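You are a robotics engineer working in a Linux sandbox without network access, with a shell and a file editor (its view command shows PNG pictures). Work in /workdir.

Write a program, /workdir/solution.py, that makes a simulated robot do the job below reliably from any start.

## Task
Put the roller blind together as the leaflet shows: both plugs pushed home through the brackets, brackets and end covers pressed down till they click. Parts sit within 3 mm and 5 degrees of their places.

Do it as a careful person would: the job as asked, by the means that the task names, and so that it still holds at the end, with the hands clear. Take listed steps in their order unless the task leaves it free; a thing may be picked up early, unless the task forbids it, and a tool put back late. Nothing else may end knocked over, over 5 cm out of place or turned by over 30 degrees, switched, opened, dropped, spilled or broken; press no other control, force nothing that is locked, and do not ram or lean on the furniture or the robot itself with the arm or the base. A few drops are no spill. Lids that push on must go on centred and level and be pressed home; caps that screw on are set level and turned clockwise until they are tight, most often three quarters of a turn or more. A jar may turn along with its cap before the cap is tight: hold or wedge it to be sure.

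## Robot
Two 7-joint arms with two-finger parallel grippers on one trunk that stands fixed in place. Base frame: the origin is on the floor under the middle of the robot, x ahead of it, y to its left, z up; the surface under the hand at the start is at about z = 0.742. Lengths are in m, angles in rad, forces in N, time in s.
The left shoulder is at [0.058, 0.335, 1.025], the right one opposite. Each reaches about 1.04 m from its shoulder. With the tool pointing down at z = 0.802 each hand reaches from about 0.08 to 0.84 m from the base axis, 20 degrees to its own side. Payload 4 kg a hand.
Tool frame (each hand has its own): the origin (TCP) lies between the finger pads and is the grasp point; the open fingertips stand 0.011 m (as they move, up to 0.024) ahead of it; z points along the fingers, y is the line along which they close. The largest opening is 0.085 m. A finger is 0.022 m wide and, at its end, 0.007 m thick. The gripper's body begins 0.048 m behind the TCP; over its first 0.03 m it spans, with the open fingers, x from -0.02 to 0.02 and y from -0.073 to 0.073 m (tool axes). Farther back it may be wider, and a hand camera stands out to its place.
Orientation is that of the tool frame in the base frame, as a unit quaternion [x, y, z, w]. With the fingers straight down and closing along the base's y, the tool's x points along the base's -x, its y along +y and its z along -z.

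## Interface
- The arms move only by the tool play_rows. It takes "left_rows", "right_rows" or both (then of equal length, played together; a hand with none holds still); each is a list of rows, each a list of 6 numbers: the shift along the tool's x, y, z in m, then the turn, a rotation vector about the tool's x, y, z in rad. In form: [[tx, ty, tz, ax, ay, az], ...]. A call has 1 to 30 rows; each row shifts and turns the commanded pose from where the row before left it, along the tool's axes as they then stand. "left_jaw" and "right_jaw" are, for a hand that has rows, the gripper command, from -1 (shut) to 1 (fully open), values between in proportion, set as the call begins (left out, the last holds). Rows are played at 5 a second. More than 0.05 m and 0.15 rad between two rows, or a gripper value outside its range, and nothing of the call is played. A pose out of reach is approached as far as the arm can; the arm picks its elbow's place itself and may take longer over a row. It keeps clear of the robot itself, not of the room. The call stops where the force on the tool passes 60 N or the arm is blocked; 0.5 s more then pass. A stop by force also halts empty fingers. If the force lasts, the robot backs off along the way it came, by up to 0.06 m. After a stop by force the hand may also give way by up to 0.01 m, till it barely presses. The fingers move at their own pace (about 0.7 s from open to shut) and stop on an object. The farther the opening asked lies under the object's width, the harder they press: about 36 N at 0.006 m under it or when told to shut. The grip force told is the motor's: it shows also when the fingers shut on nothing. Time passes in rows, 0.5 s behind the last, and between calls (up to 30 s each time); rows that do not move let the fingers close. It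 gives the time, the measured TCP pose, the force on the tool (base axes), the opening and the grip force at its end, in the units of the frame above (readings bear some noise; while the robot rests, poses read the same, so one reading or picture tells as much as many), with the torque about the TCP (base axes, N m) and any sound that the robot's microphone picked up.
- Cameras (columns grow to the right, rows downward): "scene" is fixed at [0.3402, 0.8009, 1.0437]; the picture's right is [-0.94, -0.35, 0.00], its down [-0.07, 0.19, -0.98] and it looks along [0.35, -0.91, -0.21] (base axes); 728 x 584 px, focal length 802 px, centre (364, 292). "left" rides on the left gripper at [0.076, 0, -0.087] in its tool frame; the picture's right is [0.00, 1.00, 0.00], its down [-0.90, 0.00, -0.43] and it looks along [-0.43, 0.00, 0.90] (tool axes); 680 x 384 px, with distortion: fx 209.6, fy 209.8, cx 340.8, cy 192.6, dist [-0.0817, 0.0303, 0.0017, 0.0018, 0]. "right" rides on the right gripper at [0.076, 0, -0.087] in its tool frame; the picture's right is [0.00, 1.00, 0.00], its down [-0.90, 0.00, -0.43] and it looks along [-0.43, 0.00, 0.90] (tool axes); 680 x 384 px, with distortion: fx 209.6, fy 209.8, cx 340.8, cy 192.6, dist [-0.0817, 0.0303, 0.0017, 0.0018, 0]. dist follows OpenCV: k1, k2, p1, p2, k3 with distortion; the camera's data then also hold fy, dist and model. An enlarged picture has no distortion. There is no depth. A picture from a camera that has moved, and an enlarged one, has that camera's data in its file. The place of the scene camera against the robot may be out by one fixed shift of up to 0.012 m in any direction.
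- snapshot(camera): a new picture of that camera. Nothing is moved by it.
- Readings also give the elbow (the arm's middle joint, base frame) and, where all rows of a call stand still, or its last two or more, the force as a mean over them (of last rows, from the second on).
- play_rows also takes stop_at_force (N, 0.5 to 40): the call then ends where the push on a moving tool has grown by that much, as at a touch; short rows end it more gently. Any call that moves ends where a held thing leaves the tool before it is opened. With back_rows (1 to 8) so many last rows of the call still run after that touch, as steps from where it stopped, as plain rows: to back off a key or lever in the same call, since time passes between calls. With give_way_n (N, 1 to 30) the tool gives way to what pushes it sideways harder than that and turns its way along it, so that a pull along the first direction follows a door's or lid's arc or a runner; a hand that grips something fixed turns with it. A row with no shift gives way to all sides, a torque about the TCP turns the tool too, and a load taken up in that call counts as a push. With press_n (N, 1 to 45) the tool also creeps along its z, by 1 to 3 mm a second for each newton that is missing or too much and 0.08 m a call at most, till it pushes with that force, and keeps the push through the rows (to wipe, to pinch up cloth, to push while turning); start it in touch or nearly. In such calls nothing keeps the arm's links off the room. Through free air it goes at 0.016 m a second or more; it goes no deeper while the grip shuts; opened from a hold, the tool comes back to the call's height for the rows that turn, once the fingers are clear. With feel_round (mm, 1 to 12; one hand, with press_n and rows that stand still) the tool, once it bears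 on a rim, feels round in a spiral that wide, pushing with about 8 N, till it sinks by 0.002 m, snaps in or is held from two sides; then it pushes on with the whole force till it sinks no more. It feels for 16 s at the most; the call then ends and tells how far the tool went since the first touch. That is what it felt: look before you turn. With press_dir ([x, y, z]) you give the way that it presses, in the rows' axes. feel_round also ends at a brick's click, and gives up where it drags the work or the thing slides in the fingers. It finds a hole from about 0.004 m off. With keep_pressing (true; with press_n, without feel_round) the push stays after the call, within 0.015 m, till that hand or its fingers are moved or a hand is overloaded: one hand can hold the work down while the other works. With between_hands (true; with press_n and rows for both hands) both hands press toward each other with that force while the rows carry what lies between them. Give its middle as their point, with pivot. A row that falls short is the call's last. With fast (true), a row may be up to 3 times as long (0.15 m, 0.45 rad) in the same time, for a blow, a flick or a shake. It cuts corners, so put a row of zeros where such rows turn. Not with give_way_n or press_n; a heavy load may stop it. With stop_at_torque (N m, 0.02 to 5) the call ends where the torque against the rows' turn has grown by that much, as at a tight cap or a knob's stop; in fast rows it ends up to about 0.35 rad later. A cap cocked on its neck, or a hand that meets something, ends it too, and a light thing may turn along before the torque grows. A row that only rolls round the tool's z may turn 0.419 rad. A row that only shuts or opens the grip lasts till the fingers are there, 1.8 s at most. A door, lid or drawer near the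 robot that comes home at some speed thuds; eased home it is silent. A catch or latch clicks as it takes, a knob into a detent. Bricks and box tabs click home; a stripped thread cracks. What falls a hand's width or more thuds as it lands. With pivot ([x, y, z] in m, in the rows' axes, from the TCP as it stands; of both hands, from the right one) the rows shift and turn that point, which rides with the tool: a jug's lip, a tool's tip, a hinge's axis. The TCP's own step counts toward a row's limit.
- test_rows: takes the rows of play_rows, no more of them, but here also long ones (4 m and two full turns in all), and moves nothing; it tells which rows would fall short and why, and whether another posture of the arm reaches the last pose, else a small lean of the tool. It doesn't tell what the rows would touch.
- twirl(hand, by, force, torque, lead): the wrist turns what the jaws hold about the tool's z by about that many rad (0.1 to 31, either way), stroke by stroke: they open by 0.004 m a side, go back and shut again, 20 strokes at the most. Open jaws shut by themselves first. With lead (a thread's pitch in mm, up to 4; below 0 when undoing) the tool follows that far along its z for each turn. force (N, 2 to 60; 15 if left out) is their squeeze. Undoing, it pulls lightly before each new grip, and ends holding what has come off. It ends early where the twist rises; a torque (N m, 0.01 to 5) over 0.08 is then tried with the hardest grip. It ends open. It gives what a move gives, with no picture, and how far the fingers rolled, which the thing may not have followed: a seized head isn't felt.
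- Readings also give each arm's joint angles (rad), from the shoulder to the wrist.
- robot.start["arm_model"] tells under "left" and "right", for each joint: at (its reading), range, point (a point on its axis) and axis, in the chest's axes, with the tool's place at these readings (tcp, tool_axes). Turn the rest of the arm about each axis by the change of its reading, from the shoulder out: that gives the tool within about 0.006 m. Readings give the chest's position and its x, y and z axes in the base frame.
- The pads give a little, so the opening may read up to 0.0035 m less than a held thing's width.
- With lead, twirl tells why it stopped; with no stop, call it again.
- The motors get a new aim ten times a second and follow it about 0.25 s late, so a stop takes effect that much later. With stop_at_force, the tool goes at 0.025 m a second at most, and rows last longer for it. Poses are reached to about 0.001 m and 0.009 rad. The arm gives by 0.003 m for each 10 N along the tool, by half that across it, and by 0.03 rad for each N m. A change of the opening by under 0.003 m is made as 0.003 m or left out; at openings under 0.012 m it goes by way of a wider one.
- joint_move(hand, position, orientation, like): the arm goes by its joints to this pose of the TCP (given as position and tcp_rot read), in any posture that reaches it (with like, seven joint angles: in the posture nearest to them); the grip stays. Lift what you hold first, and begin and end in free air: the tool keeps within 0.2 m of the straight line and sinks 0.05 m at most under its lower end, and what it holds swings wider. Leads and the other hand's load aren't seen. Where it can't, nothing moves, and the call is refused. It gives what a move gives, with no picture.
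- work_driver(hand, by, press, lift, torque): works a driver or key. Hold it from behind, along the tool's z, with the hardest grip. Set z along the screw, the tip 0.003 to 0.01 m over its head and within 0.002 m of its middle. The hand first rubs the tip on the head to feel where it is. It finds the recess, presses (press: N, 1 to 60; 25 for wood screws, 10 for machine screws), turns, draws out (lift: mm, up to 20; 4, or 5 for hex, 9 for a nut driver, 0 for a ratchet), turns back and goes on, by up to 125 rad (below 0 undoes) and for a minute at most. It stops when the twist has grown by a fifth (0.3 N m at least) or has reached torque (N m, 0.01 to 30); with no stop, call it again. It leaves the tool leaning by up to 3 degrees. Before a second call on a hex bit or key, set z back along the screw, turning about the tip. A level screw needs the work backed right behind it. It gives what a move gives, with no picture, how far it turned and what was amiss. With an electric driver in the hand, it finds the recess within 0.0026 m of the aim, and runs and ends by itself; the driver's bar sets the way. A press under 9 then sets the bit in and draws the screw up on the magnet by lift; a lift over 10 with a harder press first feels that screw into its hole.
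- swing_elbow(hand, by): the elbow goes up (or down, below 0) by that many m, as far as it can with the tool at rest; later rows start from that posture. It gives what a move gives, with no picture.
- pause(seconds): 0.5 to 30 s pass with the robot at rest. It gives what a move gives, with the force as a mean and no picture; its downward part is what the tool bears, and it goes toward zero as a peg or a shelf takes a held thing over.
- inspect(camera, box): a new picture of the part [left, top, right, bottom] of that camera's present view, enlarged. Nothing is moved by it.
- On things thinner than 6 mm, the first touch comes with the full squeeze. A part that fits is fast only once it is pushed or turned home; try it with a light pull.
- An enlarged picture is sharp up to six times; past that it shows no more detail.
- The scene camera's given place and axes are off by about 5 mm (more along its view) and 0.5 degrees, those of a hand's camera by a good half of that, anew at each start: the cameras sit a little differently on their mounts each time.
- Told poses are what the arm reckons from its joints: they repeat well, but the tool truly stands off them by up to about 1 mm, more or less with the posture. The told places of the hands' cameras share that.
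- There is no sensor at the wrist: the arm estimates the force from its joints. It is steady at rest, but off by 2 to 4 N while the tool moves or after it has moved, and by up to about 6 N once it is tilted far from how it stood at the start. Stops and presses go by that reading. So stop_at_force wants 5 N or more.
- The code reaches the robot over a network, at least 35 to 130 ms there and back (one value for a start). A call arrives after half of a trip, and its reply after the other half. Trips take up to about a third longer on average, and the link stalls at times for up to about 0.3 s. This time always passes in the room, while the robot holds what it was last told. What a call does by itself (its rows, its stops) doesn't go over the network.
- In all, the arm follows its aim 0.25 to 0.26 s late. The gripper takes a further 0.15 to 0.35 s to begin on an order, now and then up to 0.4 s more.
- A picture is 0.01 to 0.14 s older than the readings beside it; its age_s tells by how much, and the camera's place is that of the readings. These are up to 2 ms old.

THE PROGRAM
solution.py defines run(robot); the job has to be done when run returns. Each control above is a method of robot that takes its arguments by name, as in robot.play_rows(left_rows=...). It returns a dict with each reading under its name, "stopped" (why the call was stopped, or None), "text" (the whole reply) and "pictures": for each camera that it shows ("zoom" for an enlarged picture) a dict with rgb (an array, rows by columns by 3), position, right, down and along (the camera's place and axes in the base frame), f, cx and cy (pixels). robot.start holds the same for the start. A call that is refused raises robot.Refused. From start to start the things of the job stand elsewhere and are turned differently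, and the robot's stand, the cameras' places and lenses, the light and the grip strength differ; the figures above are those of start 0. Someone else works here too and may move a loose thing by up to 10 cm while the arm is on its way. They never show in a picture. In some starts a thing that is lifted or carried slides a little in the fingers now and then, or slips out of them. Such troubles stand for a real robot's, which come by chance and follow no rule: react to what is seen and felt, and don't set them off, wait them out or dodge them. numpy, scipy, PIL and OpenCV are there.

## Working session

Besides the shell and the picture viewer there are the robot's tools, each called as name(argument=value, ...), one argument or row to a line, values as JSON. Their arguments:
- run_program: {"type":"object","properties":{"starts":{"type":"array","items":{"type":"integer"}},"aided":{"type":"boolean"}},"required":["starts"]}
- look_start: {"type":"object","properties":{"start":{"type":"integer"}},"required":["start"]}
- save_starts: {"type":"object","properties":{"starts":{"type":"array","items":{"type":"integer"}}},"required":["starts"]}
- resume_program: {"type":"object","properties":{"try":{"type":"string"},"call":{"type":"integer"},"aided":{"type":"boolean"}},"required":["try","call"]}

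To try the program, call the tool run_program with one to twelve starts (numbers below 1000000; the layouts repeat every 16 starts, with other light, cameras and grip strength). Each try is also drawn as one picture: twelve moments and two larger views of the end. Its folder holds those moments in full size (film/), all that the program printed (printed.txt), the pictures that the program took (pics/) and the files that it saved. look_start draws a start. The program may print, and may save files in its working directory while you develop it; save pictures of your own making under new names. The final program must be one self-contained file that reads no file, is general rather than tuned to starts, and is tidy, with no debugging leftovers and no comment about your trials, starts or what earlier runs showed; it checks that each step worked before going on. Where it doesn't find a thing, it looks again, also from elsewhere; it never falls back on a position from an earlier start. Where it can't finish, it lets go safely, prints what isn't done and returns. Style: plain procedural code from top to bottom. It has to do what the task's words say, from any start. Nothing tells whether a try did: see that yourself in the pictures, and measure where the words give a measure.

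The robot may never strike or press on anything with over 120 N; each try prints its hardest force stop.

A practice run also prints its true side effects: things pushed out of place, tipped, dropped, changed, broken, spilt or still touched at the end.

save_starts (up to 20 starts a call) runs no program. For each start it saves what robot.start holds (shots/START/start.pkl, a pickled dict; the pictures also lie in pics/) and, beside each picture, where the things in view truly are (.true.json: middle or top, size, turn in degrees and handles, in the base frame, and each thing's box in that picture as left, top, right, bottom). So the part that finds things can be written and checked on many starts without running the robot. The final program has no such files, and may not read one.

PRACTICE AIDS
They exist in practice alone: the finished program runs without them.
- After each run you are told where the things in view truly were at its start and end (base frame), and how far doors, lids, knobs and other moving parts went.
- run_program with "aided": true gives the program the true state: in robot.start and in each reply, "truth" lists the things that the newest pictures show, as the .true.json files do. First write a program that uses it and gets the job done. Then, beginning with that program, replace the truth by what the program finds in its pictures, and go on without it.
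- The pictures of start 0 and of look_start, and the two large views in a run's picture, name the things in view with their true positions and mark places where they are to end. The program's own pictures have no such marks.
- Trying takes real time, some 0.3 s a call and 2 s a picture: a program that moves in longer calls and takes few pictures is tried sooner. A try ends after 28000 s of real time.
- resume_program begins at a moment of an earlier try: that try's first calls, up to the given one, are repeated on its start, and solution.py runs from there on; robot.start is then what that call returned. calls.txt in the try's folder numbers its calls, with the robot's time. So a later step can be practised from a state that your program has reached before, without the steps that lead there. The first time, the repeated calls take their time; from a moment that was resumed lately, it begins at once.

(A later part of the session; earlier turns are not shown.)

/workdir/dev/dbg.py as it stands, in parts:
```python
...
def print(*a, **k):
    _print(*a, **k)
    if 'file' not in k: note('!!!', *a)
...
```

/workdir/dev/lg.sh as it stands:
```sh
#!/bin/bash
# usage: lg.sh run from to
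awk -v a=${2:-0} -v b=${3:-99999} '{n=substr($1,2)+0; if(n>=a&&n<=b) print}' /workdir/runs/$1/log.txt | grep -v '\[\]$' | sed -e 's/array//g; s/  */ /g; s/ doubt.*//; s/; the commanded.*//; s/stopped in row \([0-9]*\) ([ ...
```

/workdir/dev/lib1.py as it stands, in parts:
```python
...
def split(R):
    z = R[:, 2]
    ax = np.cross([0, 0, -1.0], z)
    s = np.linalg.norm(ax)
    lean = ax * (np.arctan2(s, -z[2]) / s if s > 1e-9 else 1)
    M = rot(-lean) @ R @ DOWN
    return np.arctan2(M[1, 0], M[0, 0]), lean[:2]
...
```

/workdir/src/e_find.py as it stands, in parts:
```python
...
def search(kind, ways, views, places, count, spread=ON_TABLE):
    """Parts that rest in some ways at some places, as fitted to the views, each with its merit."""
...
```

```bash
cd /workdir; cat src/d_move.py
```

```text
# ---------------------------------------------------------------- moving the arms

CARRY = 0.14


def act(name, **arguments):
    """Calls the robot, counts what is heard and notices when the held part is gone."""
    reply = getattr(state.robot, name)(**arguments)
    if "left_position" in reply:
        state.reading = reply
    heard = " ".join(line for line in reply["text"].splitlines() if line.startswith("heard"))
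    state.clicks += heard.count("snap") + heard.count("click")
    state.pops += heard.count("pop")
    if "left the tool" in reply["text"]:
        state.reading = state.robot.pause(seconds=1.5)
    if state.grip is not None and gap(state.grip.hand) < 2 * MM:
        lost, state.grip = state.grip, None
        state.last_seen[lost.name] = tool(lost.hand)[:3, 3]
        raise Failed(f"the {lost.name} slipped out of the fingers")
    return reply


def tool(hand):
    return frame(state.reading[f"{hand}_position"], Rotation.from_quat(state.reading[f"{hand}_tcp_rot"]).as_matrix())


def joints_of(hand):
    return np.array(state.reading[f"{hand}_joint angles"])


def gap(hand):
    return max(round(state.reading[f"{hand}_finger_gap"], 4), 0.0)


def force(hand):
    return np.array(state.reading[f"{hand}_contact_force"])


def holds(hand):
    return state.grip is not None and state.grip.hand == hand


def upright(yaw, lean=0.0, toward=0.0):
    """Tool axes with the camera's side at the heading yaw, the fingers leaning from straight down toward a heading."""
    return rot(lean * np.array([np.sin(toward), -np.cos(toward), 0])) @ rot(yaw * Z) @ np.diag([1.0, -1, -1])


def euler(axes, bent_back=False):
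    """Angles about z, y and z again of a stack of rotations."""
    sign = -1 if bent_back else 1
    return np.c_[np.arctan2(sign * axes[:, 1, 2], sign * axes[:, 0, 2]), sign * np.arccos(np.clip(axes[:, 2, 2], -1, 1)),
                 np.arctan2(sign * axes[:, 2, 1], -sign * axes[:, 2, 0])]


def arm_at(hand, joints):
    """Points along the arm from the shoulder to the fingers, and the tool's pose, at joint angles."""
    side = SIDE[hand]
    angles = joints * [-side, 1, side, 1, side, 1, side]
    upper = Rotation.from_euler("ZYZ", angles[:3]).as_matrix()
    fore = upper @ rot(angles[3] * Y)
    axes = fore @ Rotation.from_euler("ZYZ", angles[4:]).as_matrix() @ np.diag([-1.0, -1, 1])
    chain = np.cumsum([SHOULDERS[hand], UPPER_ARM * upper[:, 2], FOREARM * fore[:, 2], WRIST_TO_TOOL * axes[:, 2]], axis=0)
    pose = frame(chain[-1], axes)
    return np.vstack([*np.linspace(chain[:-1], chain[1:] - 0.02 * axes[:, 2], 6), apply(pose, (0.05, 0, -0.1))]), pose


def posture(hand, pose, near=None):
    """The easiest joint angles for a tool pose, if asked near others, and how awkward they are (inf when out of reach)."""
    side = SIDE[hand]
    reach = pose[:3, 3] - WRIST_TO_TOOL * pose[:3, 2] - SHOULDERS[hand]
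    distance = np.linalg.norm(reach)
    if not 0.27 < distance < UPPER_ARM + FOREARM - 0.008:
        return None, np.inf
    along = reach / distance
    ahead = (distance ** 2 + UPPER_ARM ** 2 - FOREARM ** 2) / (2 * distance)
    sideways = unit(np.cross(Z, along))
    swivel = np.radians(np.arange(-30, 61, 10))
    out = np.cos(swivel)[:, None] * np.cross(along, sideways) + side * np.sin(swivel)[:, None] * sideways
    upper = (ahead * along + np.sqrt(UPPER_ARM ** 2 - ahead ** 2) * out) / UPPER_ARM
    fore = unit(reach - UPPER_ARM * upper)
    hinge = unit(np.cross(upper, fore))
    shoulder = euler(np.stack([np.cross(hinge, upper), hinge, upper], axis=2))
    elbow = np.arccos(np.sum(upper * fore, axis=1))
    wrist = np.stack([np.cross(hinge, fore), hinge, fore], axis=1) @ pose[:3, :3] @ np.diag([-1.0, -1, 1])
    joints = np.vstack([np.c_[shoulder, elbow, euler(wrist, back)] for back in (False, True)]) * [-side, 1, side, 1, side, 1, side]
    room = (JOINT_LIMITS - np.abs(joints)).min(axis=1)
    cost = (0.4 * np.tile(swivel - 0.15, 2) ** 2 + 0.15 * joints[:, 4] ** 2 + 0.03 * joints[:, 6] ** 2
            + 3 * np.maximum(0.45 - np.abs(joints[:, 5]), 0) + 4 * np.maximum(0.5 - room, 0)
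            + 2 * np.maximum(0.7 - joints[:, 3], 0) + 40 * max(TRUNK_CLEARANCE - reach[0], 0) + np.where(room < 0.12, np.inf, 0))
    best = np.argmin(cost if near is None else cost + np.sum((joints - near) ** 2, axis=1))
    return joints[best], cost[best]


def hand_points(opening):
    """The corners of the hand's boxes."""
    boxes = hand_boxes(opening)
    return np.concatenate([boxes[:, pick, range(3)] for pick in itertools.product((0, 1), repeat=3)])


def headroom(points):
    """How far points stand above the table and what may be on it."""
    cells = np.clip(((points[:, :2] - MAP[0, 0]) / CELL).round().astype(int), 0, np.array(MAP.shape[:2]) - 1)
    return points[:, 2] - state.table - state.heights[cells[:, 0], cells[:, 1]]


def known_points(but=None):
    """Points on the assembly and on the loose parts."""
    if state.rail is None:
        return np.zeros((0, 3))
    items = [Record(form=assembly(), pose=state.rail)] + [part for part in loose_parts() if part is not but]
    points = np.vstack([apply(state.rail, RAIL_TOP)] + [apply(item.pose, item.form.points) for item in items])
    return points[np.unique((points / 0.007).round(), axis=0, return_index=True)[1]]


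def effort(hand, pose, opening, obstacles):
    """The cost of a tool pose: an awkward posture, nearness to things on the table, and earlier mishaps there."""
    if pose[2, 2] > -0.3:
        return np.inf
    corners = apply(pose, hand_points(opening))
    if corners[:, 2].min() < state.table + 0.8 * MM:
        return np.inf
    cost = posture(hand, pose)[1]
    if cost == np.inf:
        return cost
    boxes, near = hand_boxes(opening), apply(inv(pose), obstacles)
    near = near[np.all(np.abs(near[:, :2]) < 0.11, axis=1) & (near[:, 2] < 0.03), None]
    depth = np.minimum(near - boxes[:, 0], boxes[:, 1] - near).min(axis=2).max(initial=-1.0)
    crowding = 0.25 - np.linalg.norm((corners - home(OTHER[hand])[:3, 3])[:, :2], axis=1).min()
    mishaps = sum(np.linalg.norm((other - pose)[:2, 3]) < 0.03 and apart(other, pose)[1] < 0.3 for other in state.mishaps[hand])
    return (cost + 0.3 * posture(hand, shifted(pose, 0.06 * Z))[1] + 20 * max(crowding, 0) + 1.2 * mishaps
            + 40 * max(0.005 - headroom(corners).min(), 0) + 300 * max(depth + 0.002, 0) + 1500 * max(depth - 0.001, 0))


def arm_gap(hand, joints):
    """How near the arm's middle line would be to the other arm's."""
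    own, other = arm_at(hand, joints)[0], arm_at(OTHER[hand], joints_of(OTHER[hand]))[0]
    return np.linalg.norm(own[:, None] - other, axis=2).min()


def rows_between(start, goal, step=0.03):
    turn = rotvec(start[:3, :3].T @ goal[:3, :3])
    way = start[:3, :3].T @ (goal[:3, 3] - start[:3, 3])
    count = max(1, int(np.ceil(max(np.linalg.norm(way) / step, np.linalg.norm(turn) / 0.12))))
    return [np.r_[rot(-turn * k / count) @ way / count, turn / count].tolist() for k in range(count)]


def play(hand, rows, **options):
    for first in range(0, len(rows), 30):
        reply = act("play_rows", **{f"{hand}_rows": rows[first:first + 30]}, **options)
        if reply["stopped"]:
            state.aim[hand] = tool(hand)
            break
    return reply


def jaws(hand, opening):
    if abs(gap(hand) - opening) > 3 * MM:
        play(hand, [STILL], **{f"{hand}_jaw": 2 * opening / WIDEST - 1})


def aim(hand):
    """The commanded pose: the last goal while the tool is there, else the pose that is read."""
    distance, angle = apart(state.aim[hand], tool(hand))
    return state.aim[hand] if distance < 2.5 * MM and angle < 1.2 * DEG else tool(hand)


def glide(hand, goal, step=0.03, **options):
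    """Moves the tool along a straight line. Tells whether it went all the way."""
    rows = rows_between(aim(hand), goal, step) + [STILL]
    state.aim[hand] = goal
    return not play(hand, rows, **options)["stopped"]


def feel(hand, goal, step, forces=(7, 10, 13)):
    """Moves the tool toward a pose till it bears on something. Tells whether it went all the way.
    The force reading is noisy, so a touch counts only when the firmer pushes end at it too."""
    return any(glide(hand, goal, step, stop_at_force=newtons) for newtons in forces)


def settle(hand, goal):
    """Brings the tool exactly to a pose close by."""
    for _ in range(4):
        distance, angle = apart(tool(hand), goal)
        if distance < 0.25 * MM and angle < 0.3 * DEG:
            break
        glide(hand, aim(hand) @ inv(tool(hand)) @ goal, 0.01)


def raised(hand, pose, height):
    """The pose at a height over the table at least, drawn toward the shoulder if the arm needs that."""
    pose = shifted(pose, max(state.table + height - pose[2, 3], 0) * Z)
    inward = unit((SHOULDERS[hand] - pose[:3, 3]) * [1, 1, 0])
    options = [shifted(pose, by * inward) for by in np.arange(0, 0.2, 0.01)]
    return min(options, key=lambda option: posture(hand, option)[1] + 12 * apart(option, pose)[0])


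def rise(hand):
    """Lifts the hand clear of the things on the table."""
    if tool(hand)[2, 3] < state.table + CARRY - 0.01:
        glide(hand, shifted(tool(hand), min(0.06, state.table + CARRY - tool(hand)[2, 3]) * Z), 0.015)
    if tool(hand)[2, 3] < state.table + CARRY - 0.01:
        glide(hand, raised(hand, tool(hand), CARRY))


def home(hand):
    return frame((0.3, 0.57 * SIDE[hand], state.table + 0.25), upright(0, 0.15))


def route_risk(hand, stops):
    """How near the hand and its load come to the room and the other arm on the way through postures."""
    points = hand_points(gap(hand))
    if holds(hand):
        points = np.r_[points, apply(state.grip.held, state.grip.form.points[::25])]
    risk, stops = 0.0, [joints_of(hand)] + stops
    for start, goal in zip(stops, stops[1:]):
        for joints in np.linspace(start, goal, 2 + int(np.abs(goal - start).max() / 0.15))[1:]:
            swept = apply(arm_at(hand, joints)[1], points)
            risk = max(risk, 0.03 - headroom(swept).min(), state.table + 0.07 - swept[:, 2].min(), 0.13 - arm_gap(hand, joints))
    return risk


def swing(hand, pose, joints, splits=2):
    """Goes to a posture by the joints, in halves where the robot refuses the whole way. Tells whether it arrived."""
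    try:
        state.aim[hand] = pose
        act("joint_move", hand=hand, position=pose[:3, 3].tolist(), like=joints.tolist(),
            orientation=Rotation.from_matrix(pose[:3, :3]).as_quat().tolist())
    except state.robot.Refused:
        midway = (joints_of(hand) + joints) / 2
        return splits > 0 and swing(hand, arm_at(hand, midway)[1], midway, splits - 1) and swing(hand, pose, joints, splits - 1)
    return apart(tool(hand), pose)[0] < 0.01


def travel(hand, goal, toward=None):
    """Brings the tool to a pose through free air, in a posture that suits the pose it goes toward next."""
    rise(hand)
    like = posture(hand, goal if toward is None else toward)[0]
    over = raised(hand, goal, CARRY)
    drawn = [shifted(pose, [min(0.45 - pose[0, 3], 0), 0, max(state.table + 0.24 - pose[2, 3], 0)]) for pose in (tool(hand), over)]
    routes = []
    for extra, poses in enumerate([[over], [drawn[0], over], [drawn[1], over], [*drawn, over], [home(hand), over]]):
        stops = [posture(hand, pose, joints_of(hand) if pose is drawn[0] else like) for pose in poses]
        if all(cost < np.inf for _, cost in stops):
            stops, costs = zip(*stops)
            routes.append((route_risk(hand, list(stops)) + 0.002 * (extra + sum(costs)), list(zip(poses, stops))))
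    if not routes:
        raise Failed(f"the {hand} arm doesn't reach")
    note_route(hand, routes)
    if not all(swing(hand, *stop) for stop in min(routes, key=lambda route: route[0])[1]):
        if apart(tool(hand), over)[1] < 1.7 and route_risk(hand, [posture(hand, over, joints_of(hand))[0]]) <= 0:
            glide(hand, over)
        if apart(tool(hand), over)[0] > 0.01 or apart(tool(hand), over)[1] > 0.05:
            state.mishaps[hand].append(goal)
            raise NoWay(f"the {hand} arm finds no way")
    if apart(over, goal)[0] > MM and not feel(hand, goal, 0.005, (10, 13)):
        raise Failed(f"the {hand} hand met something on its way down")


def park(hand):
    if apart(tool(hand), home(hand))[0] > 0.02:
        travel(hand, home(hand))


# ---------------------------------------------------------------- looking

def look(hand, point, half):
    """An enlarged view round a point, about half wide to its top and its bottom."""
    lens = state.lens[hand]
    seen = apply(inv(tool(hand) @ CAMERA @ state.mount[hand]), point)
    flat = np.clip(seen[:2] / max(seen[2], 0.01), -1.7, 1.7)
    square = flat @ flat
    middle = lens["f"] * flat * (1 + lens["dist"][0] * square + lens["dist"][1] * square ** 2) + [lens["cx"], lens["cy"]]
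    size = np.array(lens["rgb"].shape[1::-1])
    box = size * np.clip(2 * half * lens["f"] / max(seen[2], 0.01) / size[1], 1 / 6, 1)
    corner = np.clip(middle - box / 2, 0, size - box)
    reply = act("inspect", camera=hand, box=np.r_[corner, corner + box].round().astype(int).tolist())
    hiders = [([brick(*box) for box in hand_boxes(gap(each))[:-1 if each == hand else None]], tool(each), 0.4 * MM) for each in HANDS]
    return make_view(hand, reply["pictures"]["zoom"], hiders)


def viewpoint(hand, point, axes, distance):
    """The tool pose from which the camera sees a point at a distance, with the axes leaning outward if the arm needs that."""
    sight = apply(CAMERA, distance * unit(np.array([0, -0.255, 1])))
    outward = unit(np.cross(point - SHOULDERS[hand], Z))
    poses = {lean: frame(point, rot(lean * outward) @ axes) @ frame(-sight) for lean in (0, 0.15, 0.3, 0.45)}
    return poses[min(poses, key=lambda lean: posture(hand, poses[lean])[1] + 3 * lean)]


def best_viewpoint(hand, point, distance, dislike):
    """The best tool pose to see a point from. dislike gives the cost of seeing it from a place."""
    obstacles, best, best_cost = known_points(), None, np.inf
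    sights = [rot(azimuth * DEG * Z) @ rot((90 + elevation) * DEG * Y) for azimuth in range(0, 360, 20) for elevation in (30, 45, 60, 75)]
    options = sorted(((dislike(point - distance * axes[:, 2]), axes) for axes in sights), key=lambda option: option[0])
    for base, axes in options:
        if base >= best_cost:
            break
        for roll, aside in itertools.product(range(0, 360, 30), (0, -0.5, 0.5)):
            camera = frame(point - distance * axes[:, 2], axes @ rot(roll * DEG * Z) @ rot(aside * Y - 0.2 * X))
            pose = camera @ inv(CAMERA)
            cost = base + 0.3 * abs(aside) + 30 * max(state.table + 0.1 - pose[2, 3], 0)
            cost += effort(hand, pose, gap(hand), obstacles) if cost < best_cost else np.inf
            if cost < best_cost:
                cost += 40 * max(0.2 - arm_gap(hand, posture(hand, pose)[0]), 0)
                cost += 40 * max(0.04 - headroom(apply(pose, hand_points(gap(hand)))).min(), 0)
            if cost < best_cost:
                best, best_cost = pose, cost
    if best is None:
        raise Failed(f"the {hand} camera finds no place to look from")
    note_view(hand, best, best_cost)
    return best


def go_to_see(hand, point, distance, dislike):
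    """Brings a hand's camera to see a point, from another place if the arm can't get to the best one."""
    try:
        travel(hand, best_viewpoint(hand, point, distance, dislike))
    except NoWay:
        travel(hand, best_viewpoint(hand, point, distance, dislike))
```

resume_program(
  try="030_start14",
  call=239,
  aided=true,
)

```text
start 14: the program ran to its end; ended at 597 s after 9 calls; force stops 0; side effects: blind bracket0 is still touched; picture: runs/033_start14/film.png
truly, at the start (base frame, m): blind rail middle [0.595, 0.145, 0.745], turned 88.0 degrees; blind roller middle [0.484, 0.181, 0.764], turned -79.0 degrees; spring plug middle [0.413, 0.519, 0.753], turned -119.0 degrees; idle plug middle [0.419, -0.176, 0.754], turned 66.0 degrees; blind bracket middle [0.684, 0.278, 0.767], turned -84.0 degrees; blind bracket middle [0.69, 0.229, 0.767], turned -84.0 degrees; end cover middle [0.687, 0.07, 0.749], turned -140.0 degrees; end cover middle [0.724, -0.031, 0.749], turned 57.0 degrees; plug rest middle [0.457, 0.423, 0.744], turned 98.0 degrees; plug rest middle [0.5, -0.116, 0.744], turned -92.0 degrees; backup power module middle [0.48, -0.268, 0.755], turned -92.0 degrees; roller rest middle [0.484, 0.181, 0.742], turned -79.0 degrees; data module middle [0.57, -0.271, 0.755], turned -92.0 degrees; network module middle [0.477, -0.348, 0.755], turned -92.0 degrees; bracket rest middle [0.687, 0.253, 0.743], turned -84.0 degrees
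truly, at the end (base frame, m): blind rail middle [0.596, 0.139, 0.745], turned 89.0 degrees; blind roller middle [0.596, 0.139, 0.772], turned -91.0 degrees; spring plug middle [0.599, 0.295, 0.772], turned -91.0 degrees; idle plug middle [0.419, -0.176, 0.754], turned 66.0 degrees; blind bracket middle [0.6, 0.314, 0.768], turned -91.0 degrees; blind bracket middle [0.593, -0.035, 0.768], turned -91.0 degrees; end cover middle [0.687, 0.07, 0.749], turned -140.0 degrees; end cover middle [0.724, -0.031, 0.749], turned 57.0 degrees; bracket rest middle [0.687, 0.253, 0.743], turned -84.0 degrees; plug rest middle [0.457, 0.423, 0.744], turned 98.0 degrees; roller rest middle [0.484, 0.181, 0.742], turned -79.0 degrees; socket strip cover middle [0.46, -0.603, 0.754], turned -92.0 degrees; roller blind leaflet middle [0.934, 0.181, 0.869], turned -98.0 degrees; network module middle [0.477, -0.348, 0.755], turned -92.0 degrees; socket strip base middle [0.59, -0.607, 0.757], turned -92.0 degrees; power module middle [0.567, -0.351, 0.755], turned -92.0 degrees
[-0.15  0.7  -0.28  1.7   0.33  0.58  1.28] [ 0.8 -0.4  2.8]
1 [[0.409, -0.001, 0.271], [-0.001, 0.627, -0.017], [0.271, -0.017, 0.365]] [-0.66  0.03  1.  ]
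3 [[0.581, -0.039, 0.305], [-0.039, 0.698, -0.025], [0.305, -0.025, 0.372]] [-0.52  0.01  1.  ]
8 [-0.1  1.   9.3] [-2.9  0.  -0.5][ 0.1 -0.4  0.1] 0
12 [ 3.4  0.6 11.8] [-2.4  0.8 -1.4][ 0.1 -1.1  0.2] 1
16 [ 4.6  0.  17.1] [-2.8  0.8 -1.4][ 0.1 -1.6  0.1] 1
20 [ 6.2  0.2 20.8] [-3.2  0.8 -1.7][-0.  -1.8  0.1] 1
26 [ 7.9 -0.4 25.4] [-4.   0.9 -1.8][-0.  -2.5  0.2] 1
32 [11.1 -0.6 31.8] [-4.8  1.  -1.8][-0.1 -3.1  0.2] 1
40 [12.7 -0.5 41.5] [-5.7  0.8 -1.9][-0.2 -4.   0.3] 1
    rail [ 0.  1. -4.] t0 ng plug [-156.   -2.   27.] t74 bracket [-175.   -2.   23.] t0 bracket [174.   3.  23.] t0
```

```bash
cd /workdir; W=150 dev/lg.sh 030_start14 205 262
```

```text
[205 504s] down [-0.7 0. -0.3][0.1 0.1 0.1] F [-0.7 -0.5 1.8] gap 65.9
[206 506s] grip [-0.7 0. -0. ][0.1 0.1 0.1] F [-0.6 -1.3 2.3] gap 44.0
[208 508s] press 13 F [ 3.2 6.9 -1.2] gap 38.4
[208 508s] to go 49.1 [-1.1 -7.7 -0.2]
[209 510s] press 13 F [ 2.4 9.7 -0.1] gap 38.4
[209 510s] to go 46.1 [ -2.5 -10.7 -0.7]
[210 511s] press 13 F [2.9 9.6 0.1] gap 38.8
[210 511s] to go 41.3 [ -0.9 -10.5 -0.4]
[211 512s] press 13 F [ 3.1 6.8 -1. ] gap 38.4
[211 512s] to go 34.5 [-2.8 -9.6 0.4]
[212 514s] press 13 F [ 2.9 7.8 -3. ] gap 38.4
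[212 514s] to go 27.9 [-1.6 -9.2 0.2]
[213 515s] press 13 F [ 2.7 9. -2.4] gap 38.4
[213 515s] to go 23.3 [-3.1 -8.8 0. ]
[214 517s] press 13 F [ 3.4 7.5 -1.1] gap 38.4
[214 517s] to go 18.6 [-2.1 -9.8 0.7]
[215 518s] press 13 F [ 3. 7.5 -1.5] gap 38.4
[215 518s] to go 13.3 [-2.3 -9.4 -0.3]
[216 520s] press 13 F [ 4.1 8.2 -2.2] gap 38.4
[216 520s] to go 8.6 [ -2.4 -10.1 -0.8]
[217 521s] press 13 F [ 3.6 8.8 -2.7] gap 38.4
[217 521s] to go 3.8 [-1.8 -9.8 -0.3]
[218 522s] press 13 F [ 2.5 8.5 -1.9] gap 38.4
[218 522s] to go -0.1 [ -1.5 -10.3 0.4]
[219 524s] * play_rows heard: pop
[219 524s] press 13 F [ 4.3 11.8 -1.7] gap 38.4 heard: pop
[219 524s] to go -0.7 [ -3. -13.1 -0.5]
[220 525s] press 15 F [ 4.3 14.3 -3.2] gap 38.4
[220 525s] to go -1.3 [ -3.1 -15. 1.6]
[221 527s] press 17 F [ 3.9 15.8 -3. ] gap 38.4
[221 527s] to go -1.0 [ -3. -14.5 1.6]
[222 530s] press 1 F [ 2.5 1.5 -1.8] gap 38.4
[235 562s] fit 0.81 0.74 rail [ 2.8 -0.4 1.3][0. 0. 0.6] ERR rail [0.2 1.1 2.4] part [ 0.5 -0.1 -0.5] tilt 75
[235 562s] off seat [0.6 0.5 0.4][-0.3 1.1 -0.2] clicks 0
[239 579s] tip touch [ 1.5 -0.1 -20.1][-0. 0.1 -0.1] F [ 0.8 -0.4 2.8] gap 0.0
[240 581s] press 20 F [-3.1 0.7 21. ] gap 0.0
[241 584s] press 32 F [-6.6 1. 31.2] gap 0.0
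[242 586s] * play_rows heard: snap
[242 586s] press 45 F [-12.5 1.7 42.6] gap 0.0 heard: snap
[243 588s] press 2 F [ 1.4 -0.9 1.3] gap 0.0
[249 609s] tip touch [ -0.1 -0.1 -19.3][-0. -0. -0.] F [-0.7 -0.6 1.3] gap 0.0
[250 612s] press 20 F [-5.6 -4.7 20.3] gap 0.0
[251 614s] press 32 F [-7.9 -5.1 31.6] gap 0.0
[252 616s] press 45 F [-11.5 -7.6 45.7] gap 0.0
[253 618s] press 2 F [1.4 1.3 2.8] gap 0.0
[254 620s] CHECKPOINT ('spring plug', -1)
[258 625s] refind idle plug right 0.79 [ 1. 0. -0.][-0. -0.1 0.2] true[-0.4 0.1 2.3]
[258 625s] plan idle plug right [2] cost 0.19 None
[262 631s] refind idle plug right 0.76 [-0.5 0.6 -0.9][-0.2 0.1 -0.1] true[-0.9 0.7 1.5]
```

```bash
cd /workdir; cat src/f_handle.py
```

```text
# ---------------------------------------------------------------- taking parts up and putting them down

def easiest(hand, name, pose, held, opening, obstacles):
    """The cost and the pose of the easiest of a part's twins for a hand that holds it as held."""
    poses = [pose @ twin for twin in KINDS[name].twins]
    costs = [effort(hand, twin @ inv(held), opening, obstacles) for twin in poses]
    return min(costs), poses[int(np.argmin(costs))]


def holds_at(name, pose, obstacles, options):
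    """For each option (hand, grasp) that can hold a part at a pose: the cost and the part's twin."""
    found = {key: easiest(key[0], name, pose, inv(KINDS[name].grasps[key[1]].pose), KINDS[name].grasps[key[1]].opening, obstacles)
             for key in options}
    return {key: value for key, value in found.items() if value[0] < np.inf}


def free_spots(part):
    """Bare places with room for a part, and their costs. They lie among the places where the table has borne something."""
    blobs, _ = ndimage.label(~state.bare)
    distance = np.linalg.norm(MAP - centre(part)[:2], axis=2)
    own = np.isin(blobs, np.setdiff1d(blobs[distance < 0.02], blobs[distance > 0.075]))
    room = ndimage.distance_transform_edt(state.bare | own) * CELL
    hull = cv2.convexHull(np.float32(state.borne)[:, :2].copy())
    places, room, distance = (each[::5, ::5][room[::5, ::5] > KINDS[part.name].radius] for each in (MAP, room, distance))
    outside = np.array([-cv2.pointPolygonTest(hull, place.tolist(), True) for place in places])
    costs = 40 * np.maximum(0.05 - room, 0) + distance + 10 * np.maximum(outside, 0)
    return [(on_table(places)[k], costs[k]) for k in np.argsort(costs) if outside[k] < 0.03][:70]


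def fitting_hands(name, end):
    return ["left" if end == LEFT_END else "right"] if "plug" in name else HANDS


def lay_options(part, end, obstacles):
    """Poses on the table, each with the cost of taking the part from there to its seat, the cheapest first."""
    name, spots = part.name, free_spots(part)
    options = [(hand, k) for hand in fitting_hands(name, end) for k, grasp in enumerate(KINDS[name].grasps) if grasp.seats]
    at_seat = holds_at(name, state.rail @ seat_of(name, end), obstacles, options)
    found = []
    for way in (way for way in KINDS[name].rests if way.lay):
        for (place, crowding), yaw in itertools.product(spots, np.arange(0, way.turn, 30 * DEG)):
            pose = resting(way, place, yaw)
            costs = [cost + at_seat[key][0] for key, (cost, _) in holds_at(name, pose, obstacles, at_seat).items()]
            if costs:
                found.append(Record(cost=min(costs) + crowding, name=name, form=way.form, pose=pose))
    return sorted(found, key=lambda option: option.cost)


def rough_grasps(part):
    """Grips from above across a part's outermost points, each with a cost for how unsure it is."""
    points = apply(part.pose, part.form.points)
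    leans = [(0, 0)] + [(lean, toward * DEG) for lean in (0.25, 0.5) for toward in range(0, 360, 45)]
    for yaw, lean in itertools.product(range(0, 360, 15), leans):
        axes = upright(yaw * DEG, *lean)
        local = points @ axes
        width = np.ptp(local[:, 1])
        ends = np.array([local[np.abs(local[:, 1] - side) < 1.5 * MM].mean(axis=0) for side in (local[:, 1].min(), local[:, 1].max())])
        skew = np.ptp(ends, axis=0)[::2]
        if width < 0.07 and skew[0] < 0.012 and skew[1] < 0.5 * width:
            for depth in (0.01, 0.005, 0.001):
                pose = frame(axes @ (*ends.mean(axis=0)[:2], ends[:, 2].max() + depth - fingertip(width)), axes)
                yield (Record(pose=inv(part.pose) @ pose, width=round(width, 3), opening=round(width + 0.014, 3), give=width - 3 * MM),
                       3 * np.linalg.norm(skew) / width + 60 * (0.01 - depth))


def plans_to_clear(part, obstacles):
    """Plans to carry a part, just as it lies, to a bare place: for when none of its own grasps gets at it."""
    foot = np.r_[centre(part)[:2], apply(part.pose, part.form.points)[:, 2].min()]
    picks = [(doubt + max(effort(hand, part.pose @ grasp.pose, opening, obstacles) for opening in (grasp.opening, grasp.width)), hand, grasp)
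             for grasp, doubt in rough_grasps(part) for hand in HANDS]
    lays = [Record(cost=crowding, name=part.name, form=part.form, pose=shifted(part.pose, place - foot)) for place, crowding in free_spots(part)]
    return [Record(cost=3 + cost + lay.cost + effort(hand, shifted(lay.pose, 0.01 * Z) @ grasp.pose, grasp.opening, obstacles),
                   hand=hand, grasp=grasp, twin=SAME, lay=lay)
            for cost, hand, grasp in sorted(picks, key=lambda pick: pick[0])[:10] for lay in lays]


def plan_pick(part, end):
    """Chooses hand and grasp: one that seats the part, or one that lays it down to be taken again."""
    name, kind, obstacles = part.name, KINDS[part.name], known_points(but=part)
    at_pick = holds_at(name, part.pose, obstacles, itertools.product(HANDS, range(len(kind.grasps))))

    def plan(key, cost, lay):
        return Record(cost=at_pick[key][0] + cost, hand=key[0], grasp=kind.grasps[key[1]], twin=inv(part.pose) @ at_pick[key][1], lay=lay)

    def cheapest(plans):
        return min(plans, key=lambda each: each.cost, default=Record(cost=np.inf))

    direct = [key for key in at_pick if key[0] in fitting_hands(name, end) and kind.grasps[key[1]].seats]
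    best = cheapest(plan(key, cost, None) for key, (cost, _) in holds_at(name, state.rail @ seat_of(name, end), obstacles, direct).items())
    if at_pick and best.cost > min(cost for cost, _ in at_pick.values()) + 2.0:
        best = cheapest([best] + [plan(key, 0.5 * cost + lay.cost + 1.0, lay) for lay in lay_options(part, end, obstacles)[:200]
                                  for key, (cost, _) in holds_at(name, lay.pose, obstacles, at_pick).items()])
    if best.cost > 4:
        best = cheapest([best] + plans_to_clear(part, obstacles))
    if best.cost == np.inf:
        raise Failed(f"the {name} is out of reach")
    note('plan', name, best.hand, [k for k, g in enumerate(kind.grasps) if g is best.grasp], 'cost %.2f' % best.cost, best.lay and show(best.lay.pose))
    return best


def loose_hiders(but=None):
    return [(part.form.solids, part.pose, MM) for part in loose_parts() if part is not but]


def look_at_part(hand, part, margin):
    """A view of a loose part that knows what may hide it."""
    view = look(hand, centre(part), KINDS[part.name].radius + margin)
    view.hiders += [(assembly().solids, state.rail, MM)] + loose_hiders(but=part)
    return view


def refind(part, hand, start):
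    """Corrects a loose part's pose by a close look. Tells the share of its edges that were found."""
    view = look_at_part(hand, part, 0.02)
    loose = [10 * MM, 10 * MM, 3 * MM if part.name == "roller" else 0.6 * MM, DEG, DEG, 15 * DEG]
    seen = max((fit([body(part.form, part.pose, loose)], [view], reach) for reach in (start, 3 * start)), key=lambda item: item.share)
    note('refind', part.name, hand, '%.2f' % seen.share, dd(seen.pose, part.pose), true_off(part.name, seen)); dump('refind', view, [seen])
    if seen.share > 0.55:
        part.pose = seen.pose
    return seen.share


def examine(part, hand):
    """Looks from three sides for a part that may lean on something or lie on it. Tells the share of its edges that were found."""
    kind, place, views = KINDS[part.name], centre(part), []
    for _ in range(3):
        sights = np.reshape([unit(view.told[:3, 3] - place) for view in views], (-1, 3))
        go_to_see(hand, place, 0.22 + kind.radius,
                  lambda eye: 2 * abs(unit(eye - place)[2] - 0.85) + 8 * np.sum(np.maximum(sights @ unit(eye - place) - 0.65, 0)))
        views.append(look_at_part(hand, part, 0.06))
        add_edge_maps(views[-1])
    places = likely_places(kind, views, np.linalg.norm(MAP - place[:2], axis=2) < 0.03 * stride(kind))
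    lifted = np.vstack([places + lift * MM * Z for lift in (0, 6, 12)])
    found = search(kind, kind.rests, views, places, 3)
    for item in found:
        item.merit *= 1.1
    found += search(kind, kind.leanings, views, lifted, 5, LEANING)
    seen = max(found, key=lambda item: item.merit, default=Record(merit=0))
    if seen.merit < 0.25:
        return 0
    note('examine', part.name, '%.2f %.2f' % (seen.share, seen.merit), show(seen.pose), true_off(part.name, seen)); [dump('examine', view, [seen]) for view in views]
    part.form, part.pose = seen.form, seen.pose
    return seen.share


def confirmed_part(name, end):
    """A loose part of a kind, once a slanted close look has shown it: one that lies in the way, else the one nearest to an end of the rail."""
    def urgency(part):
        place = apply(inv(state.rail), centre(part))
        return part.rank > 0.3, abs(place[1]) < 0.06, end * place[0]

    while state.found.get(name):
        part = max(state.found[name][:wanted(name)], key=urgency)
        place = centre(part)
        hand = "left" if place[1] > 0.1 else "right"
        park(OTHER[hand])
        slant = 0.0 if name == "roller" else 0.45
        go_to_see(hand, place, 0.19 + KINDS[name].radius,
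                  lambda eye: 2 * abs(unit(eye - place)[2] - 0.85) + 3 * abs(abs(unit(eye - place) @ part.pose[:3, 0]) - slant))
        if refind(part, hand, 3 * MM) > 0.72 or examine(part, hand) > 0.62:
            return part
        state.refuted.append((name, place))
        state.found[name] = [other for other in state.found[name] if other is not part and other.rank > 0.3]
    raise Failed(f"no {name} is to be seen")


def close_on(hand, goal, grasp, name):
    """Lowers the open fingers to a pose and shuts them on a part."""
    glide(hand, shifted(goal, 0.045 * Z))
    feel(hand, goal, 0.005, (10, 13))
    told('down', hand, goal)
    state.mishaps[hand].append(goal)
    if apart(tool(hand), goal)[0] > 4 * MM:
        raise Failed(f"the fingers met something over the {name}")
    jaws(hand, 0)
    told('grip', hand, goal)
    if not -grasp.give < gap(hand) - grasp.width < 2 * MM:
        jaws(hand, grasp.opening)
        raise Failed(f"the fingers missed the {name}")
    state.mishaps[hand].pop()


def pick(part, plan):
    hand, grasp = plan.hand, plan.grasp
    park(OTHER[hand])
    rise(hand)
    jaws(hand, grasp.opening)
    goal = part.pose @ plan.twin @ grasp.pose
    travel(hand, shifted(goal, 0.06 * Z), goal)
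    if refind(part, hand, 2 * MM) < 0.55:
        raise Failed(f"the {part.name} is not where it was")
    goal = part.pose @ plan.twin @ grasp.pose
    close_on(hand, goal, grasp, part.name)
    held = inv(tool(hand)) @ part.pose @ plan.twin
    held[1, 3] -= (held @ grasp.pose)[1, 3]
    state.grip = Record(hand=hand, name=part.name, form=KINDS[part.name].form, held=held, grasp=grasp, taken_at=goal)
    state.found[part.name] = [other for other in state.found[part.name] if other is not part]
    state.placed = False
    glide(hand, shifted(goal, 0.02 * Z), 0.005)
    rise(hand)


def release():
    grip, state.grip = state.grip, None
    state.last_seen[grip.name] = tool(grip.hand)[:3, 3]
    jaws(grip.hand, grip.grasp.opening)


def lay_down(goal):
    """Lowers the tool toward a pose till the held part bears on the table, and lets go."""
    hand = state.grip.hand
    travel(hand, shifted(goal, 0.035 * Z), goal)
    for newtons in (6, 8, 11):
        if glide(hand, shifted(goal, -7 * MM * Z), 1.5 * MM, stop_at_force=newtons) and goal is not state.grip.taken_at:
            state.mishaps[hand].append(goal)
            raise Failed(f"nothing bears the {state.grip.name}")
        if tool(hand)[2, 3] < goal[2, 3] + 2 * MM:
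            break
    told('laid', hand, goal)
    glide(hand, shifted(tool(hand), 0.5 * MM * Z))
    release()
    rise(hand)


def fetch(part, end):
    """Ends with a part in a grasp in which it can be fitted."""
    for _ in range(3):
        plan = plan_pick(part, end)
        pick(part, plan)
        if plan.lay is None:
            return
        held = state.grip.held
        lay_down(easiest(plan.hand, part.name, plan.lay.pose, held, plan.grasp.opening, known_points())[1] @ inv(held))
        part = plan.lay
        if refind(part, plan.hand, 3 * MM) < 0.62:
            raise Failed(f"the {part.name} did not stay where it was laid")
    raise Failed(f"the {part.name} can't be taken the right way")


def free_hands():
    """Lifts both hands off whatever they touch. A carried part is put back where it was taken."""
    for hand in sorted(HANDS, key=holds):
        if not holds(hand) and state.reading[f"{hand}_grip_force"] > 3 and gap(hand) > 2 * MM:
            jaws(hand, min(gap(hand) + 0.02, WIDEST))
        rise(hand)
    if state.grip is not None:
        park(OTHER[state.grip.hand])
        lay_down(state.grip.taken_at)
```

```bash
cd /workdir; cat src/e_find.py
```

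```text
# ---------------------------------------------------------------- finding things on the table

CELL = 0.004
MAP = np.stack(np.meshgrid(np.arange(0.1, 1.1, CELL), np.arange(-0.6, 0.8, CELL), indexing="ij"), axis=-1)
ON_TABLE = [8 * MM, 8 * MM, 3 * MM, 0.5 * DEG, 0.5 * DEG, 10 * DEG]
LEANING = [8 * MM] * 3 + [15 * DEG] * 3


def add_edge_maps(view):
    """Gives a view the strength of its sharp edges, and that in each of eight directions."""
    across, down = (cv2.Sobel(view.image, cv2.CV_32F, *order, scale=1 / 8) for order in ((1, 0), (0, 1)))
    xx, yy, xy = (np.sum(a * b, axis=2) for a, b in ((across, across), (down, down), (across, down)))
    slope = np.sqrt(np.hypot(xx - yy, 2 * xy))
    sharp = np.maximum(slope - cv2.GaussianBlur(slope, (0, 0), 3), 0)
    angle = np.arctan2(2 * xy, xx - yy) / 2
    grain = cv2.medianBlur(np.clip(slope * 2000, 0, 255).astype(np.uint8), 61) / np.float32(2000)
    least = np.clip(1.8 * grain, 0.016, 0.04 if state.lens[view.hand]["rgb"].mean() > 30 else 0.08)
    view.busy = cv2.dilate(np.float32(cv2.blur(sharp, (3, 3)) > least), np.ones((5, 5)))
    view.directed = np.array([sharp ** 2 / (sharp ** 2 + 0.025 ** 2) * np.cos(angle - k * np.pi / 8) ** 8 for k in range(8)])


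def map_table(views, known=()):
    """Marks the cells of the table that are bare, and guesses how high unknown things stand on the others."""
    points = np.dstack([MAP, np.full(MAP.shape[:2], state.table)])
    seen, busy = np.zeros((2, *MAP.shape[:2]), bool)
    for view in views:
        where = pixels(view, apply(inv(camera_of(view)), points))
        inside = in_picture(view, where, 3)
        for solids, place, *_ in view.hiders + [(item.form.solids, item.pose) for item in known]:
            inside[inside] = ~hidden(apply(inv(place), points[inside]), apply(inv(place), camera_of(view)[:3, 3]), solids, 4 * MM)
        seen |= inside
        busy |= inside & (sample(view.busy, where) > 0.5)
    specks, _ = ndimage.label(busy, np.ones((3, 3)))
    busy &= np.bincount(specks.ravel())[specks] > 15
    patches, _ = ndimage.label(ndimage.binary_erosion(seen & ~busy, iterations=2))
    bare = ndimage.binary_dilation(patches == np.bincount(patches[patches > 0]).argmax(), iterations=2)
    hull = cv2.convexHull(np.argwhere(bare)[:, ::-1].astype(np.int32))
    top = cv2.fillConvexPoly(np.zeros(bare.shape, np.uint8), hull, 1)
    state.taken = (cv2.dilate(top, np.ones((25, 25))) > 0) & ndimage.binary_dilation(~bare, iterations=3)
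    state.bare = bare
    behind = MAP[..., 0] > 0.6 if state.rail is None else apply(inv(state.rail), points)[..., 1] > 0.05
    state.heights = np.minimum(1.7 * ndimage.distance_transform_edt(~bare) * CELL, np.where(behind, 0.27, 0.05))
    for hand in {view.hand for view in views}:
        spots = [(view, pixels(view, apply(inv(camera_of(view)), points[ndimage.binary_erosion(bare, iterations=2)]))) for view in views if view.hand == hand]
        state.table_colour[hand] = np.median(np.vstack([sample(view.image, where[in_picture(view, where, 3)]) for view, where in spots]), axis=0)


def coloured(kind, view):
    """Where a view has a kind's colour. Colours count from the table's, blueness in steps from that to grey."""
    table = state.table_colour[view.hand]
    low, high = np.transpose(kind.colour)
    contrast = (cv2.blur(view.image, (3, 3)) - table) / [1, max(GREY_BLUENESS - table[1], 0.25), 1]
    return cv2.morphologyEx(np.all((contrast > low) & (contrast < high), axis=2).astype(np.float32), cv2.MORPH_OPEN, np.ones((3, 3)))


def lone_patches(mask, view, radius):
    """The patches of a mask that are about as large as a part."""
    _, labels, sizes, _ = cv2.connectedComponentsWithStats(mask.astype(np.uint8))
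    extent = sizes[:, 2:4].max(axis=1) / view.f * (camera_of(view)[2, 3] - state.table)
    return mask * ((extent > 0.8 * radius) & (extent < 5 * radius))[labels]


def colour_contrast(kind, item, views):
    """How much more of a kind's colour there is just inside a body's silhouette than outside it."""
    found = [np.zeros(3)]
    for view in views:
        edge = outline(item.form, item.pose, view, view.hiders)
        if edge.rim.any():
            step = edge.normals * view.f * MM / edge.seen[:, 2:]
            inside, outside = sample(coloured(kind, view), np.array([edge.where - 2 * step, edge.where + 4 * step]))
            found.append((inside - 0.7 * outside)[edge.rim])
    return np.concatenate(found).mean()


def resting(way, place, yaw):
    return frame(place, rot(yaw * Z)) @ way.pose


def on_table(places):
    return np.c_[places, np.full(len(places), state.table)]


def spaced(weights, count):
    """So many indices, each standing for the same sum of weights."""
    sums = np.cumsum(weights)
    return np.searchsorted(sums, (np.arange(count) + 0.5) / count * sums[-1])


def stride(kind):
    """How many cells of the map lie between the places at which a kind is tried."""
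    return 1 if kind.radius < 0.1 else 3


def likely_places(kind, views, cells, lone=False):
    """The places among some cells of the map that have a kind's colour about them, if asked in a patch of its size."""
    every = stride(kind)
    places = on_table(MAP[::every, ::every][cells[::every, ::every]])
    likely = np.zeros(len(places), bool)
    for view in views if len(places) else []:
        mask = lone_patches(coloured(kind, view), view, kind.radius) if lone else coloured(kind, view)
        where = pixels(view, apply(inv(camera_of(view)), places + 0.02 * Z))
        likely |= in_picture(view, where, 0) & (sample(cv2.blur(mask, (int(0.09 * view.f),) * 2), where) > 0.08)
    return places[likely]


def outline_scores(way, yaws, places, views, maps):
    """How well a part's outline meets the edges and the colours in the views, at each yaw and place."""
    form = packed(way.form.rows[::1 + len(way.form.rows) // 1000 * 2], way.form.solids)
    sums = np.zeros((4, len(yaws), len(places)))
    tiles = np.unique(np.floor((places - places.min(axis=0)) / 0.2), axis=0, return_inverse=True)[1].ravel()
    for view, planes in zip(views, maps):
        to_camera = inv(camera_of(view))
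        near = in_picture(view, pixels(view, apply(to_camera, places + 0.02 * Z)), -np.ptp(form.points, axis=0).max() * view.f)
        for tile in np.unique(tiles[near]):
            members = np.flatnonzero(near & (tiles == tile))
            middle = places[members].mean(axis=0)
            offsets = ((places[members] - middle) @ to_camera[:3, :3].T).astype(np.float32)
            for k, yaw in enumerate(yaws):
                edge = outline(form, resting(way, middle, yaw), view)
                direction = np.round(np.arctan2(edge.normals[:, 1], edge.normals[:, 0]) * 8 / np.pi).astype(int) % 8
                weights = edge.lengths / np.sqrt(ndimage.uniform_filter1d(np.bincount(direction, edge.lengths, 8), 3, mode="wrap")[direction] + 1e-6)
                lines, rim = spaced(weights * np.where(edge.rim, 1, 0.4), 40), spaced(weights * edge.rim, 20)
                outward = np.c_[edge.normals[rim], np.zeros(20)] * MM
                points = np.r_[edge.seen[lines], edge.seen[rim] - 2 * outward, edge.seen[rim] + 6 * outward, edge.seen[rim]]
                plane = np.r_[direction[lines], np.repeat([8, 9, 10], 20)]
                spot = pixels(view, points[:, None].astype(np.float32) + offsets) + 1.5
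                column, row = np.moveaxis(np.clip(spot, 0, np.array(planes.shape[:0:-1]) - 1).astype(int), 2, 0)
                sums[:, k, members] += [part.mean(axis=0) for part in np.split(planes[plane[:, None], row, column], [40, 60, 80])]
    edges, inside, outside = sums[:3] / (sums[3] + 0.15)
    return edges * (inside - 0.7 * outside)


def candidates(kind, ways, views, places, count):
    """For each way to rest, so many poses at which a part's outline scores best. Gives score, way and pose, the best first."""
    if len(places) == 0:
        return []
    spacing, maps, found = stride(kind) * CELL, [], []
    for view in views:
        mask, slack = coloured(kind, view), np.ones((int(spacing * view.f / 0.7) * 2 + 1,) * 2)
        planes = [cv2.dilate(plane, slack) for plane in (*view.directed, mask)] + [cv2.erode(mask, slack), np.ones_like(mask)]
        maps.append(np.pad([cv2.blur(plane, (3, 3)) for plane in planes], ((0, 0), (1, 1), (1, 1))))
    for way in ways:
        yaws = np.linspace(0, way.turn, int(np.ceil(way.turn * kind.radius / (1.4 * spacing))), endpoint=False)
        scores = outline_scores(way, yaws, places, views, maps)
        for _ in range(count):
            k, j = np.unravel_index(scores.argmax(), scores.shape)
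            found.append((scores[k, j], way, resting(way, places[j], yaws[k])))
            turned = np.abs(wrap((yaws - yaws[k]) * FULL / way.turn)) * way.turn / FULL
            scores[np.ix_(turned < 0.5, np.linalg.norm(places - places[j], axis=1) < 3.8 * spacing)] = 0
    return sorted(found, key=lambda candidate: -candidate[0])


def search(kind, ways, views, places, count, spread=ON_TABLE):
    """Parts that rest in some ways at some places, as fitted to the views, each with its merit."""
    found = []
    for _, way, pose in candidates(kind, ways, views, places, count)[:4 * count]:
        part = fit([body(way.form, pose, spread)], views, stride(kind) * 3.8 * MM)
        in_view = min(part.length / (4 * kind.radius), 1)
        part.merit = (part.share * in_view) ** 2 * max(colour_contrast(kind, part, views), 0) ** 0.7
        found.append(part)
    for view in views:
        view.shift = SAME
    return found


def credit(name, place):
    """How much a find counts: more near where such a part was let go, less far from the rail or where a close look has shown none."""
    near = np.exp(-np.sum((place - state.last_seen[name])[:2] ** 2) / 0.17 ** 2) if name in state.last_seen else 0
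    far = 0 if state.rail is None else np.linalg.norm(place - state.rail[:3, 3]) / 0.45
    return (0.4 + 0.6 / (1 + far ** 8) + 1.5 * near) * 0.3 ** sum(each == name and np.linalg.norm(place - spot) < 0.025 for each, spot in state.refuted)


def find_rail(views):
    """The assembly's pose, with x toward the robot's right."""
    way = rest(assembly(), RAIL_HEIGHT / MM, turn=FULL if state.fitted else HALF)
    kind = Record(radius=0.2, colour=GREY)
    spread = np.multiply(ON_TABLE, [1, 1, 1 if state.levels else 4, 1, 1, 1])
    found = search(kind, [way], views, likely_places(kind, views, state.taken), 8, spread)
    for rail in found:
        rail.pose = rail.pose @ (TURNED if rail.pose[1, 0] > 0 and not state.fitted else SAME)
        rail.merit *= credit("rail", rail.pose[:3, 3]) * (rail.pose[1, 0] < 0)
    best = max(found, key=lambda rail: rail.merit)
    note('rail', [(round(r.share, 2), round(r.merit, 2), centre(r)[:2].round(2)) for r in sorted(found, key=lambda r: -r.merit)[:4]])
    if best.share < 0.55:
        raise Failed("the rail is not to be seen")
    return level(best.pose)


def calibrate(hand):
    """Corrects a hand camera's mount from views of the rail's near end, and takes the table's height from them."""
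    side, obstacles = SIDE[hand], known_points()
    end, flat = apply(state.rail, (-side * 0.17, 0, 0)), [0.01, 0.01, 0.01, 0.02 * DEG, 0.02 * DEG, 3 * DEG]
    park(OTHER[hand])
    travel(hand, viewpoint(hand, apply(state.rail, (-side * 0.08, 0, 0)), upright(0, 0.15), 0.33))
    views = [look(hand, state.rail[:3, 3], 0.14)]
    rail = fit([body(RAIL, state.rail, flat)], views, 6 * MM)
    if rail.share < 0.55:
        state.refuted.append(("rail", state.rail[:3, 3]))
        raise Failed("the rail is not where it seemed to be")
    for yaw, lean, toward in ((side * 2.4, 0.35, 0), (side * 1.7, 0.25, -side * 1.5), (0, 0.1, 0), (-side * 1.7, 0.25, side * 1.5)):
        pose = viewpoint(hand, end, upright(yaw, lean, toward), 0.21)
        if effort(hand, pose, WIDEST, obstacles) < 3:
            travel(hand, pose)
            views.append(look(hand, end, 0.05))
    for start in (6 * MM, 2 * MM):
        rail = fit([body(RAIL, rail.pose, flat)], views, start, (hand,))
    note('calibrated', hand, len(views), rail.share, show(rail.pose), show(state.mount[hand]))
    if rail.share < 0.6:
        state.mount[hand] = SAME
        state.refuted.append(("rail", state.rail[:3, 3]))
        raise Failed("the rail is not where it was")
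    state.rail, state.levels[hand] = level(rail.pose), rail.pose[2, 3] - RAIL_HEIGHT
    state.table = np.mean(list(state.levels.values()))


def wanted(name):
    """How many parts of a kind still lie loose."""
    held = state.grip is not None and state.grip.name == name
    return sum(step[0] == name and step not in on_rail() for step in STEPS) - held


def loose_parts():
    return [part for name, parts in state.found.items() for part in parts[:wanted(name)]]


def find_parts(name, views):
    """The likely parts of a kind, best first, without doubles and without those that are fitted."""
    kind, parts, kept = KINDS[name], [], []
    for lone, near in ((True, False), (False, True), (False, False)):
        if sum(part.merit > 0.36 for part in kept) >= wanted(name):
            break
        focus = state.last_seen.get(name, centre(kept[0]) if kept else state.rail[:3, 3])
        cells = np.linalg.norm(MAP - focus[:2], axis=2) < 0.15 if near else state.taken
        parts += search(kind, kind.rests, views, likely_places(kind, views, cells, lone), 4 * wanted(name))
        kept, taken = [], [centre(Record(form=KINDS[step[0]].form, pose=state.rail @ seat_of(*step))) for step in on_rail()]
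        for part in parts:
            part.name, part.rank = name, part.merit * credit(name, centre(part))
        for part in sorted(parts, key=lambda part: -part.rank):
            if part.rank > 0.08 and all(np.linalg.norm(centre(part) - place) > 0.025 for place in taken):
                kept.append(part)
                taken.append(centre(part))
    note(name, [(round(p.share, 2), round(p.merit, 2), round(p.rank, 2), centre(p)[:2].round(3)) for p in kept[:4]])
    return kept


def survey(names):
    """Looks over the table with both hands and finds the rail and loose parts. Each survey looks from other places."""
    aside = 0.04 * np.array([np.sin(2.4 * state.surveys), np.sin(1.5 * state.surveys), 0])
    state.surveys += 1
    views = []
    if tool("left")[1, 3] < 0.25:
        park("left")
    for hand in HANDS:
        jaws(hand, WIDEST)
    for x in (0.34, 0.52, 0.70):
        spots = {hand: np.array([x, y, state.table]) + aside for hand, y in (("right", -0.09), ("left", 0.35))}
        for hand, spot in spots.items():
            travel(hand, viewpoint(hand, spot, upright(0, 0.2), 0.36))
        views += [look(hand, spots[hand], 0.16) for hand in HANDS]
    for view in views:
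        add_edge_maps(view)
    map_table(views)
    state.rail = find_rail(views)
    if len(state.levels) < 2:
        map_table(views, [Record(form=RAIL, pose=state.rail)])
        for hand in HANDS:
            if hand not in state.levels:
                calibrate(hand)
    map_table(views)
    state.found.update({name: find_parts(name, views) for name in names})
    state.borne += [apply(state.rail, (x, 0, 0)) for x in (-0.2, 0.2)] + [centre(part) for part in loose_parts() if part.merit > 0.45]
    map_table(views, [Record(form=assembly(), pose=state.rail)] + loose_parts())
```

```bash
cd /workdir; for s in 0 1 2 4 5 6 7 14; do echo "== $s"; grep -E "to go|heard: (pop|snap)|press [0-9]+ |CHECKPOINT|off seat" runs/030_start$s/printed.txt | python3 -c "
import sys,re
out=[];on=False
for l in sys.stdin:
    if 'CHECKPOINT' in l:
        if 'plug' in l: print(l.split('CHECKPOINT')[1].strip(), ' '.join(out[-16:]))
        out=[];continue
    m=re.search(r'\] press (\d+) ',l)
    if m: n=m.group(1)
    m=re.search(r'to go (\S+)',l)
    if m: out.append(m.group(1)+'@'+n)
    if '* ' in l and 'pop' in l: out.append('POP')
    m=re.search(r'off seat \[ *(\S+)',l)
    if m: out.append('seen'+m.group(1))
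"; done
```

```text
== 0
== 1
== 2
== 4
== 5
== 6
== 7
== 14
```

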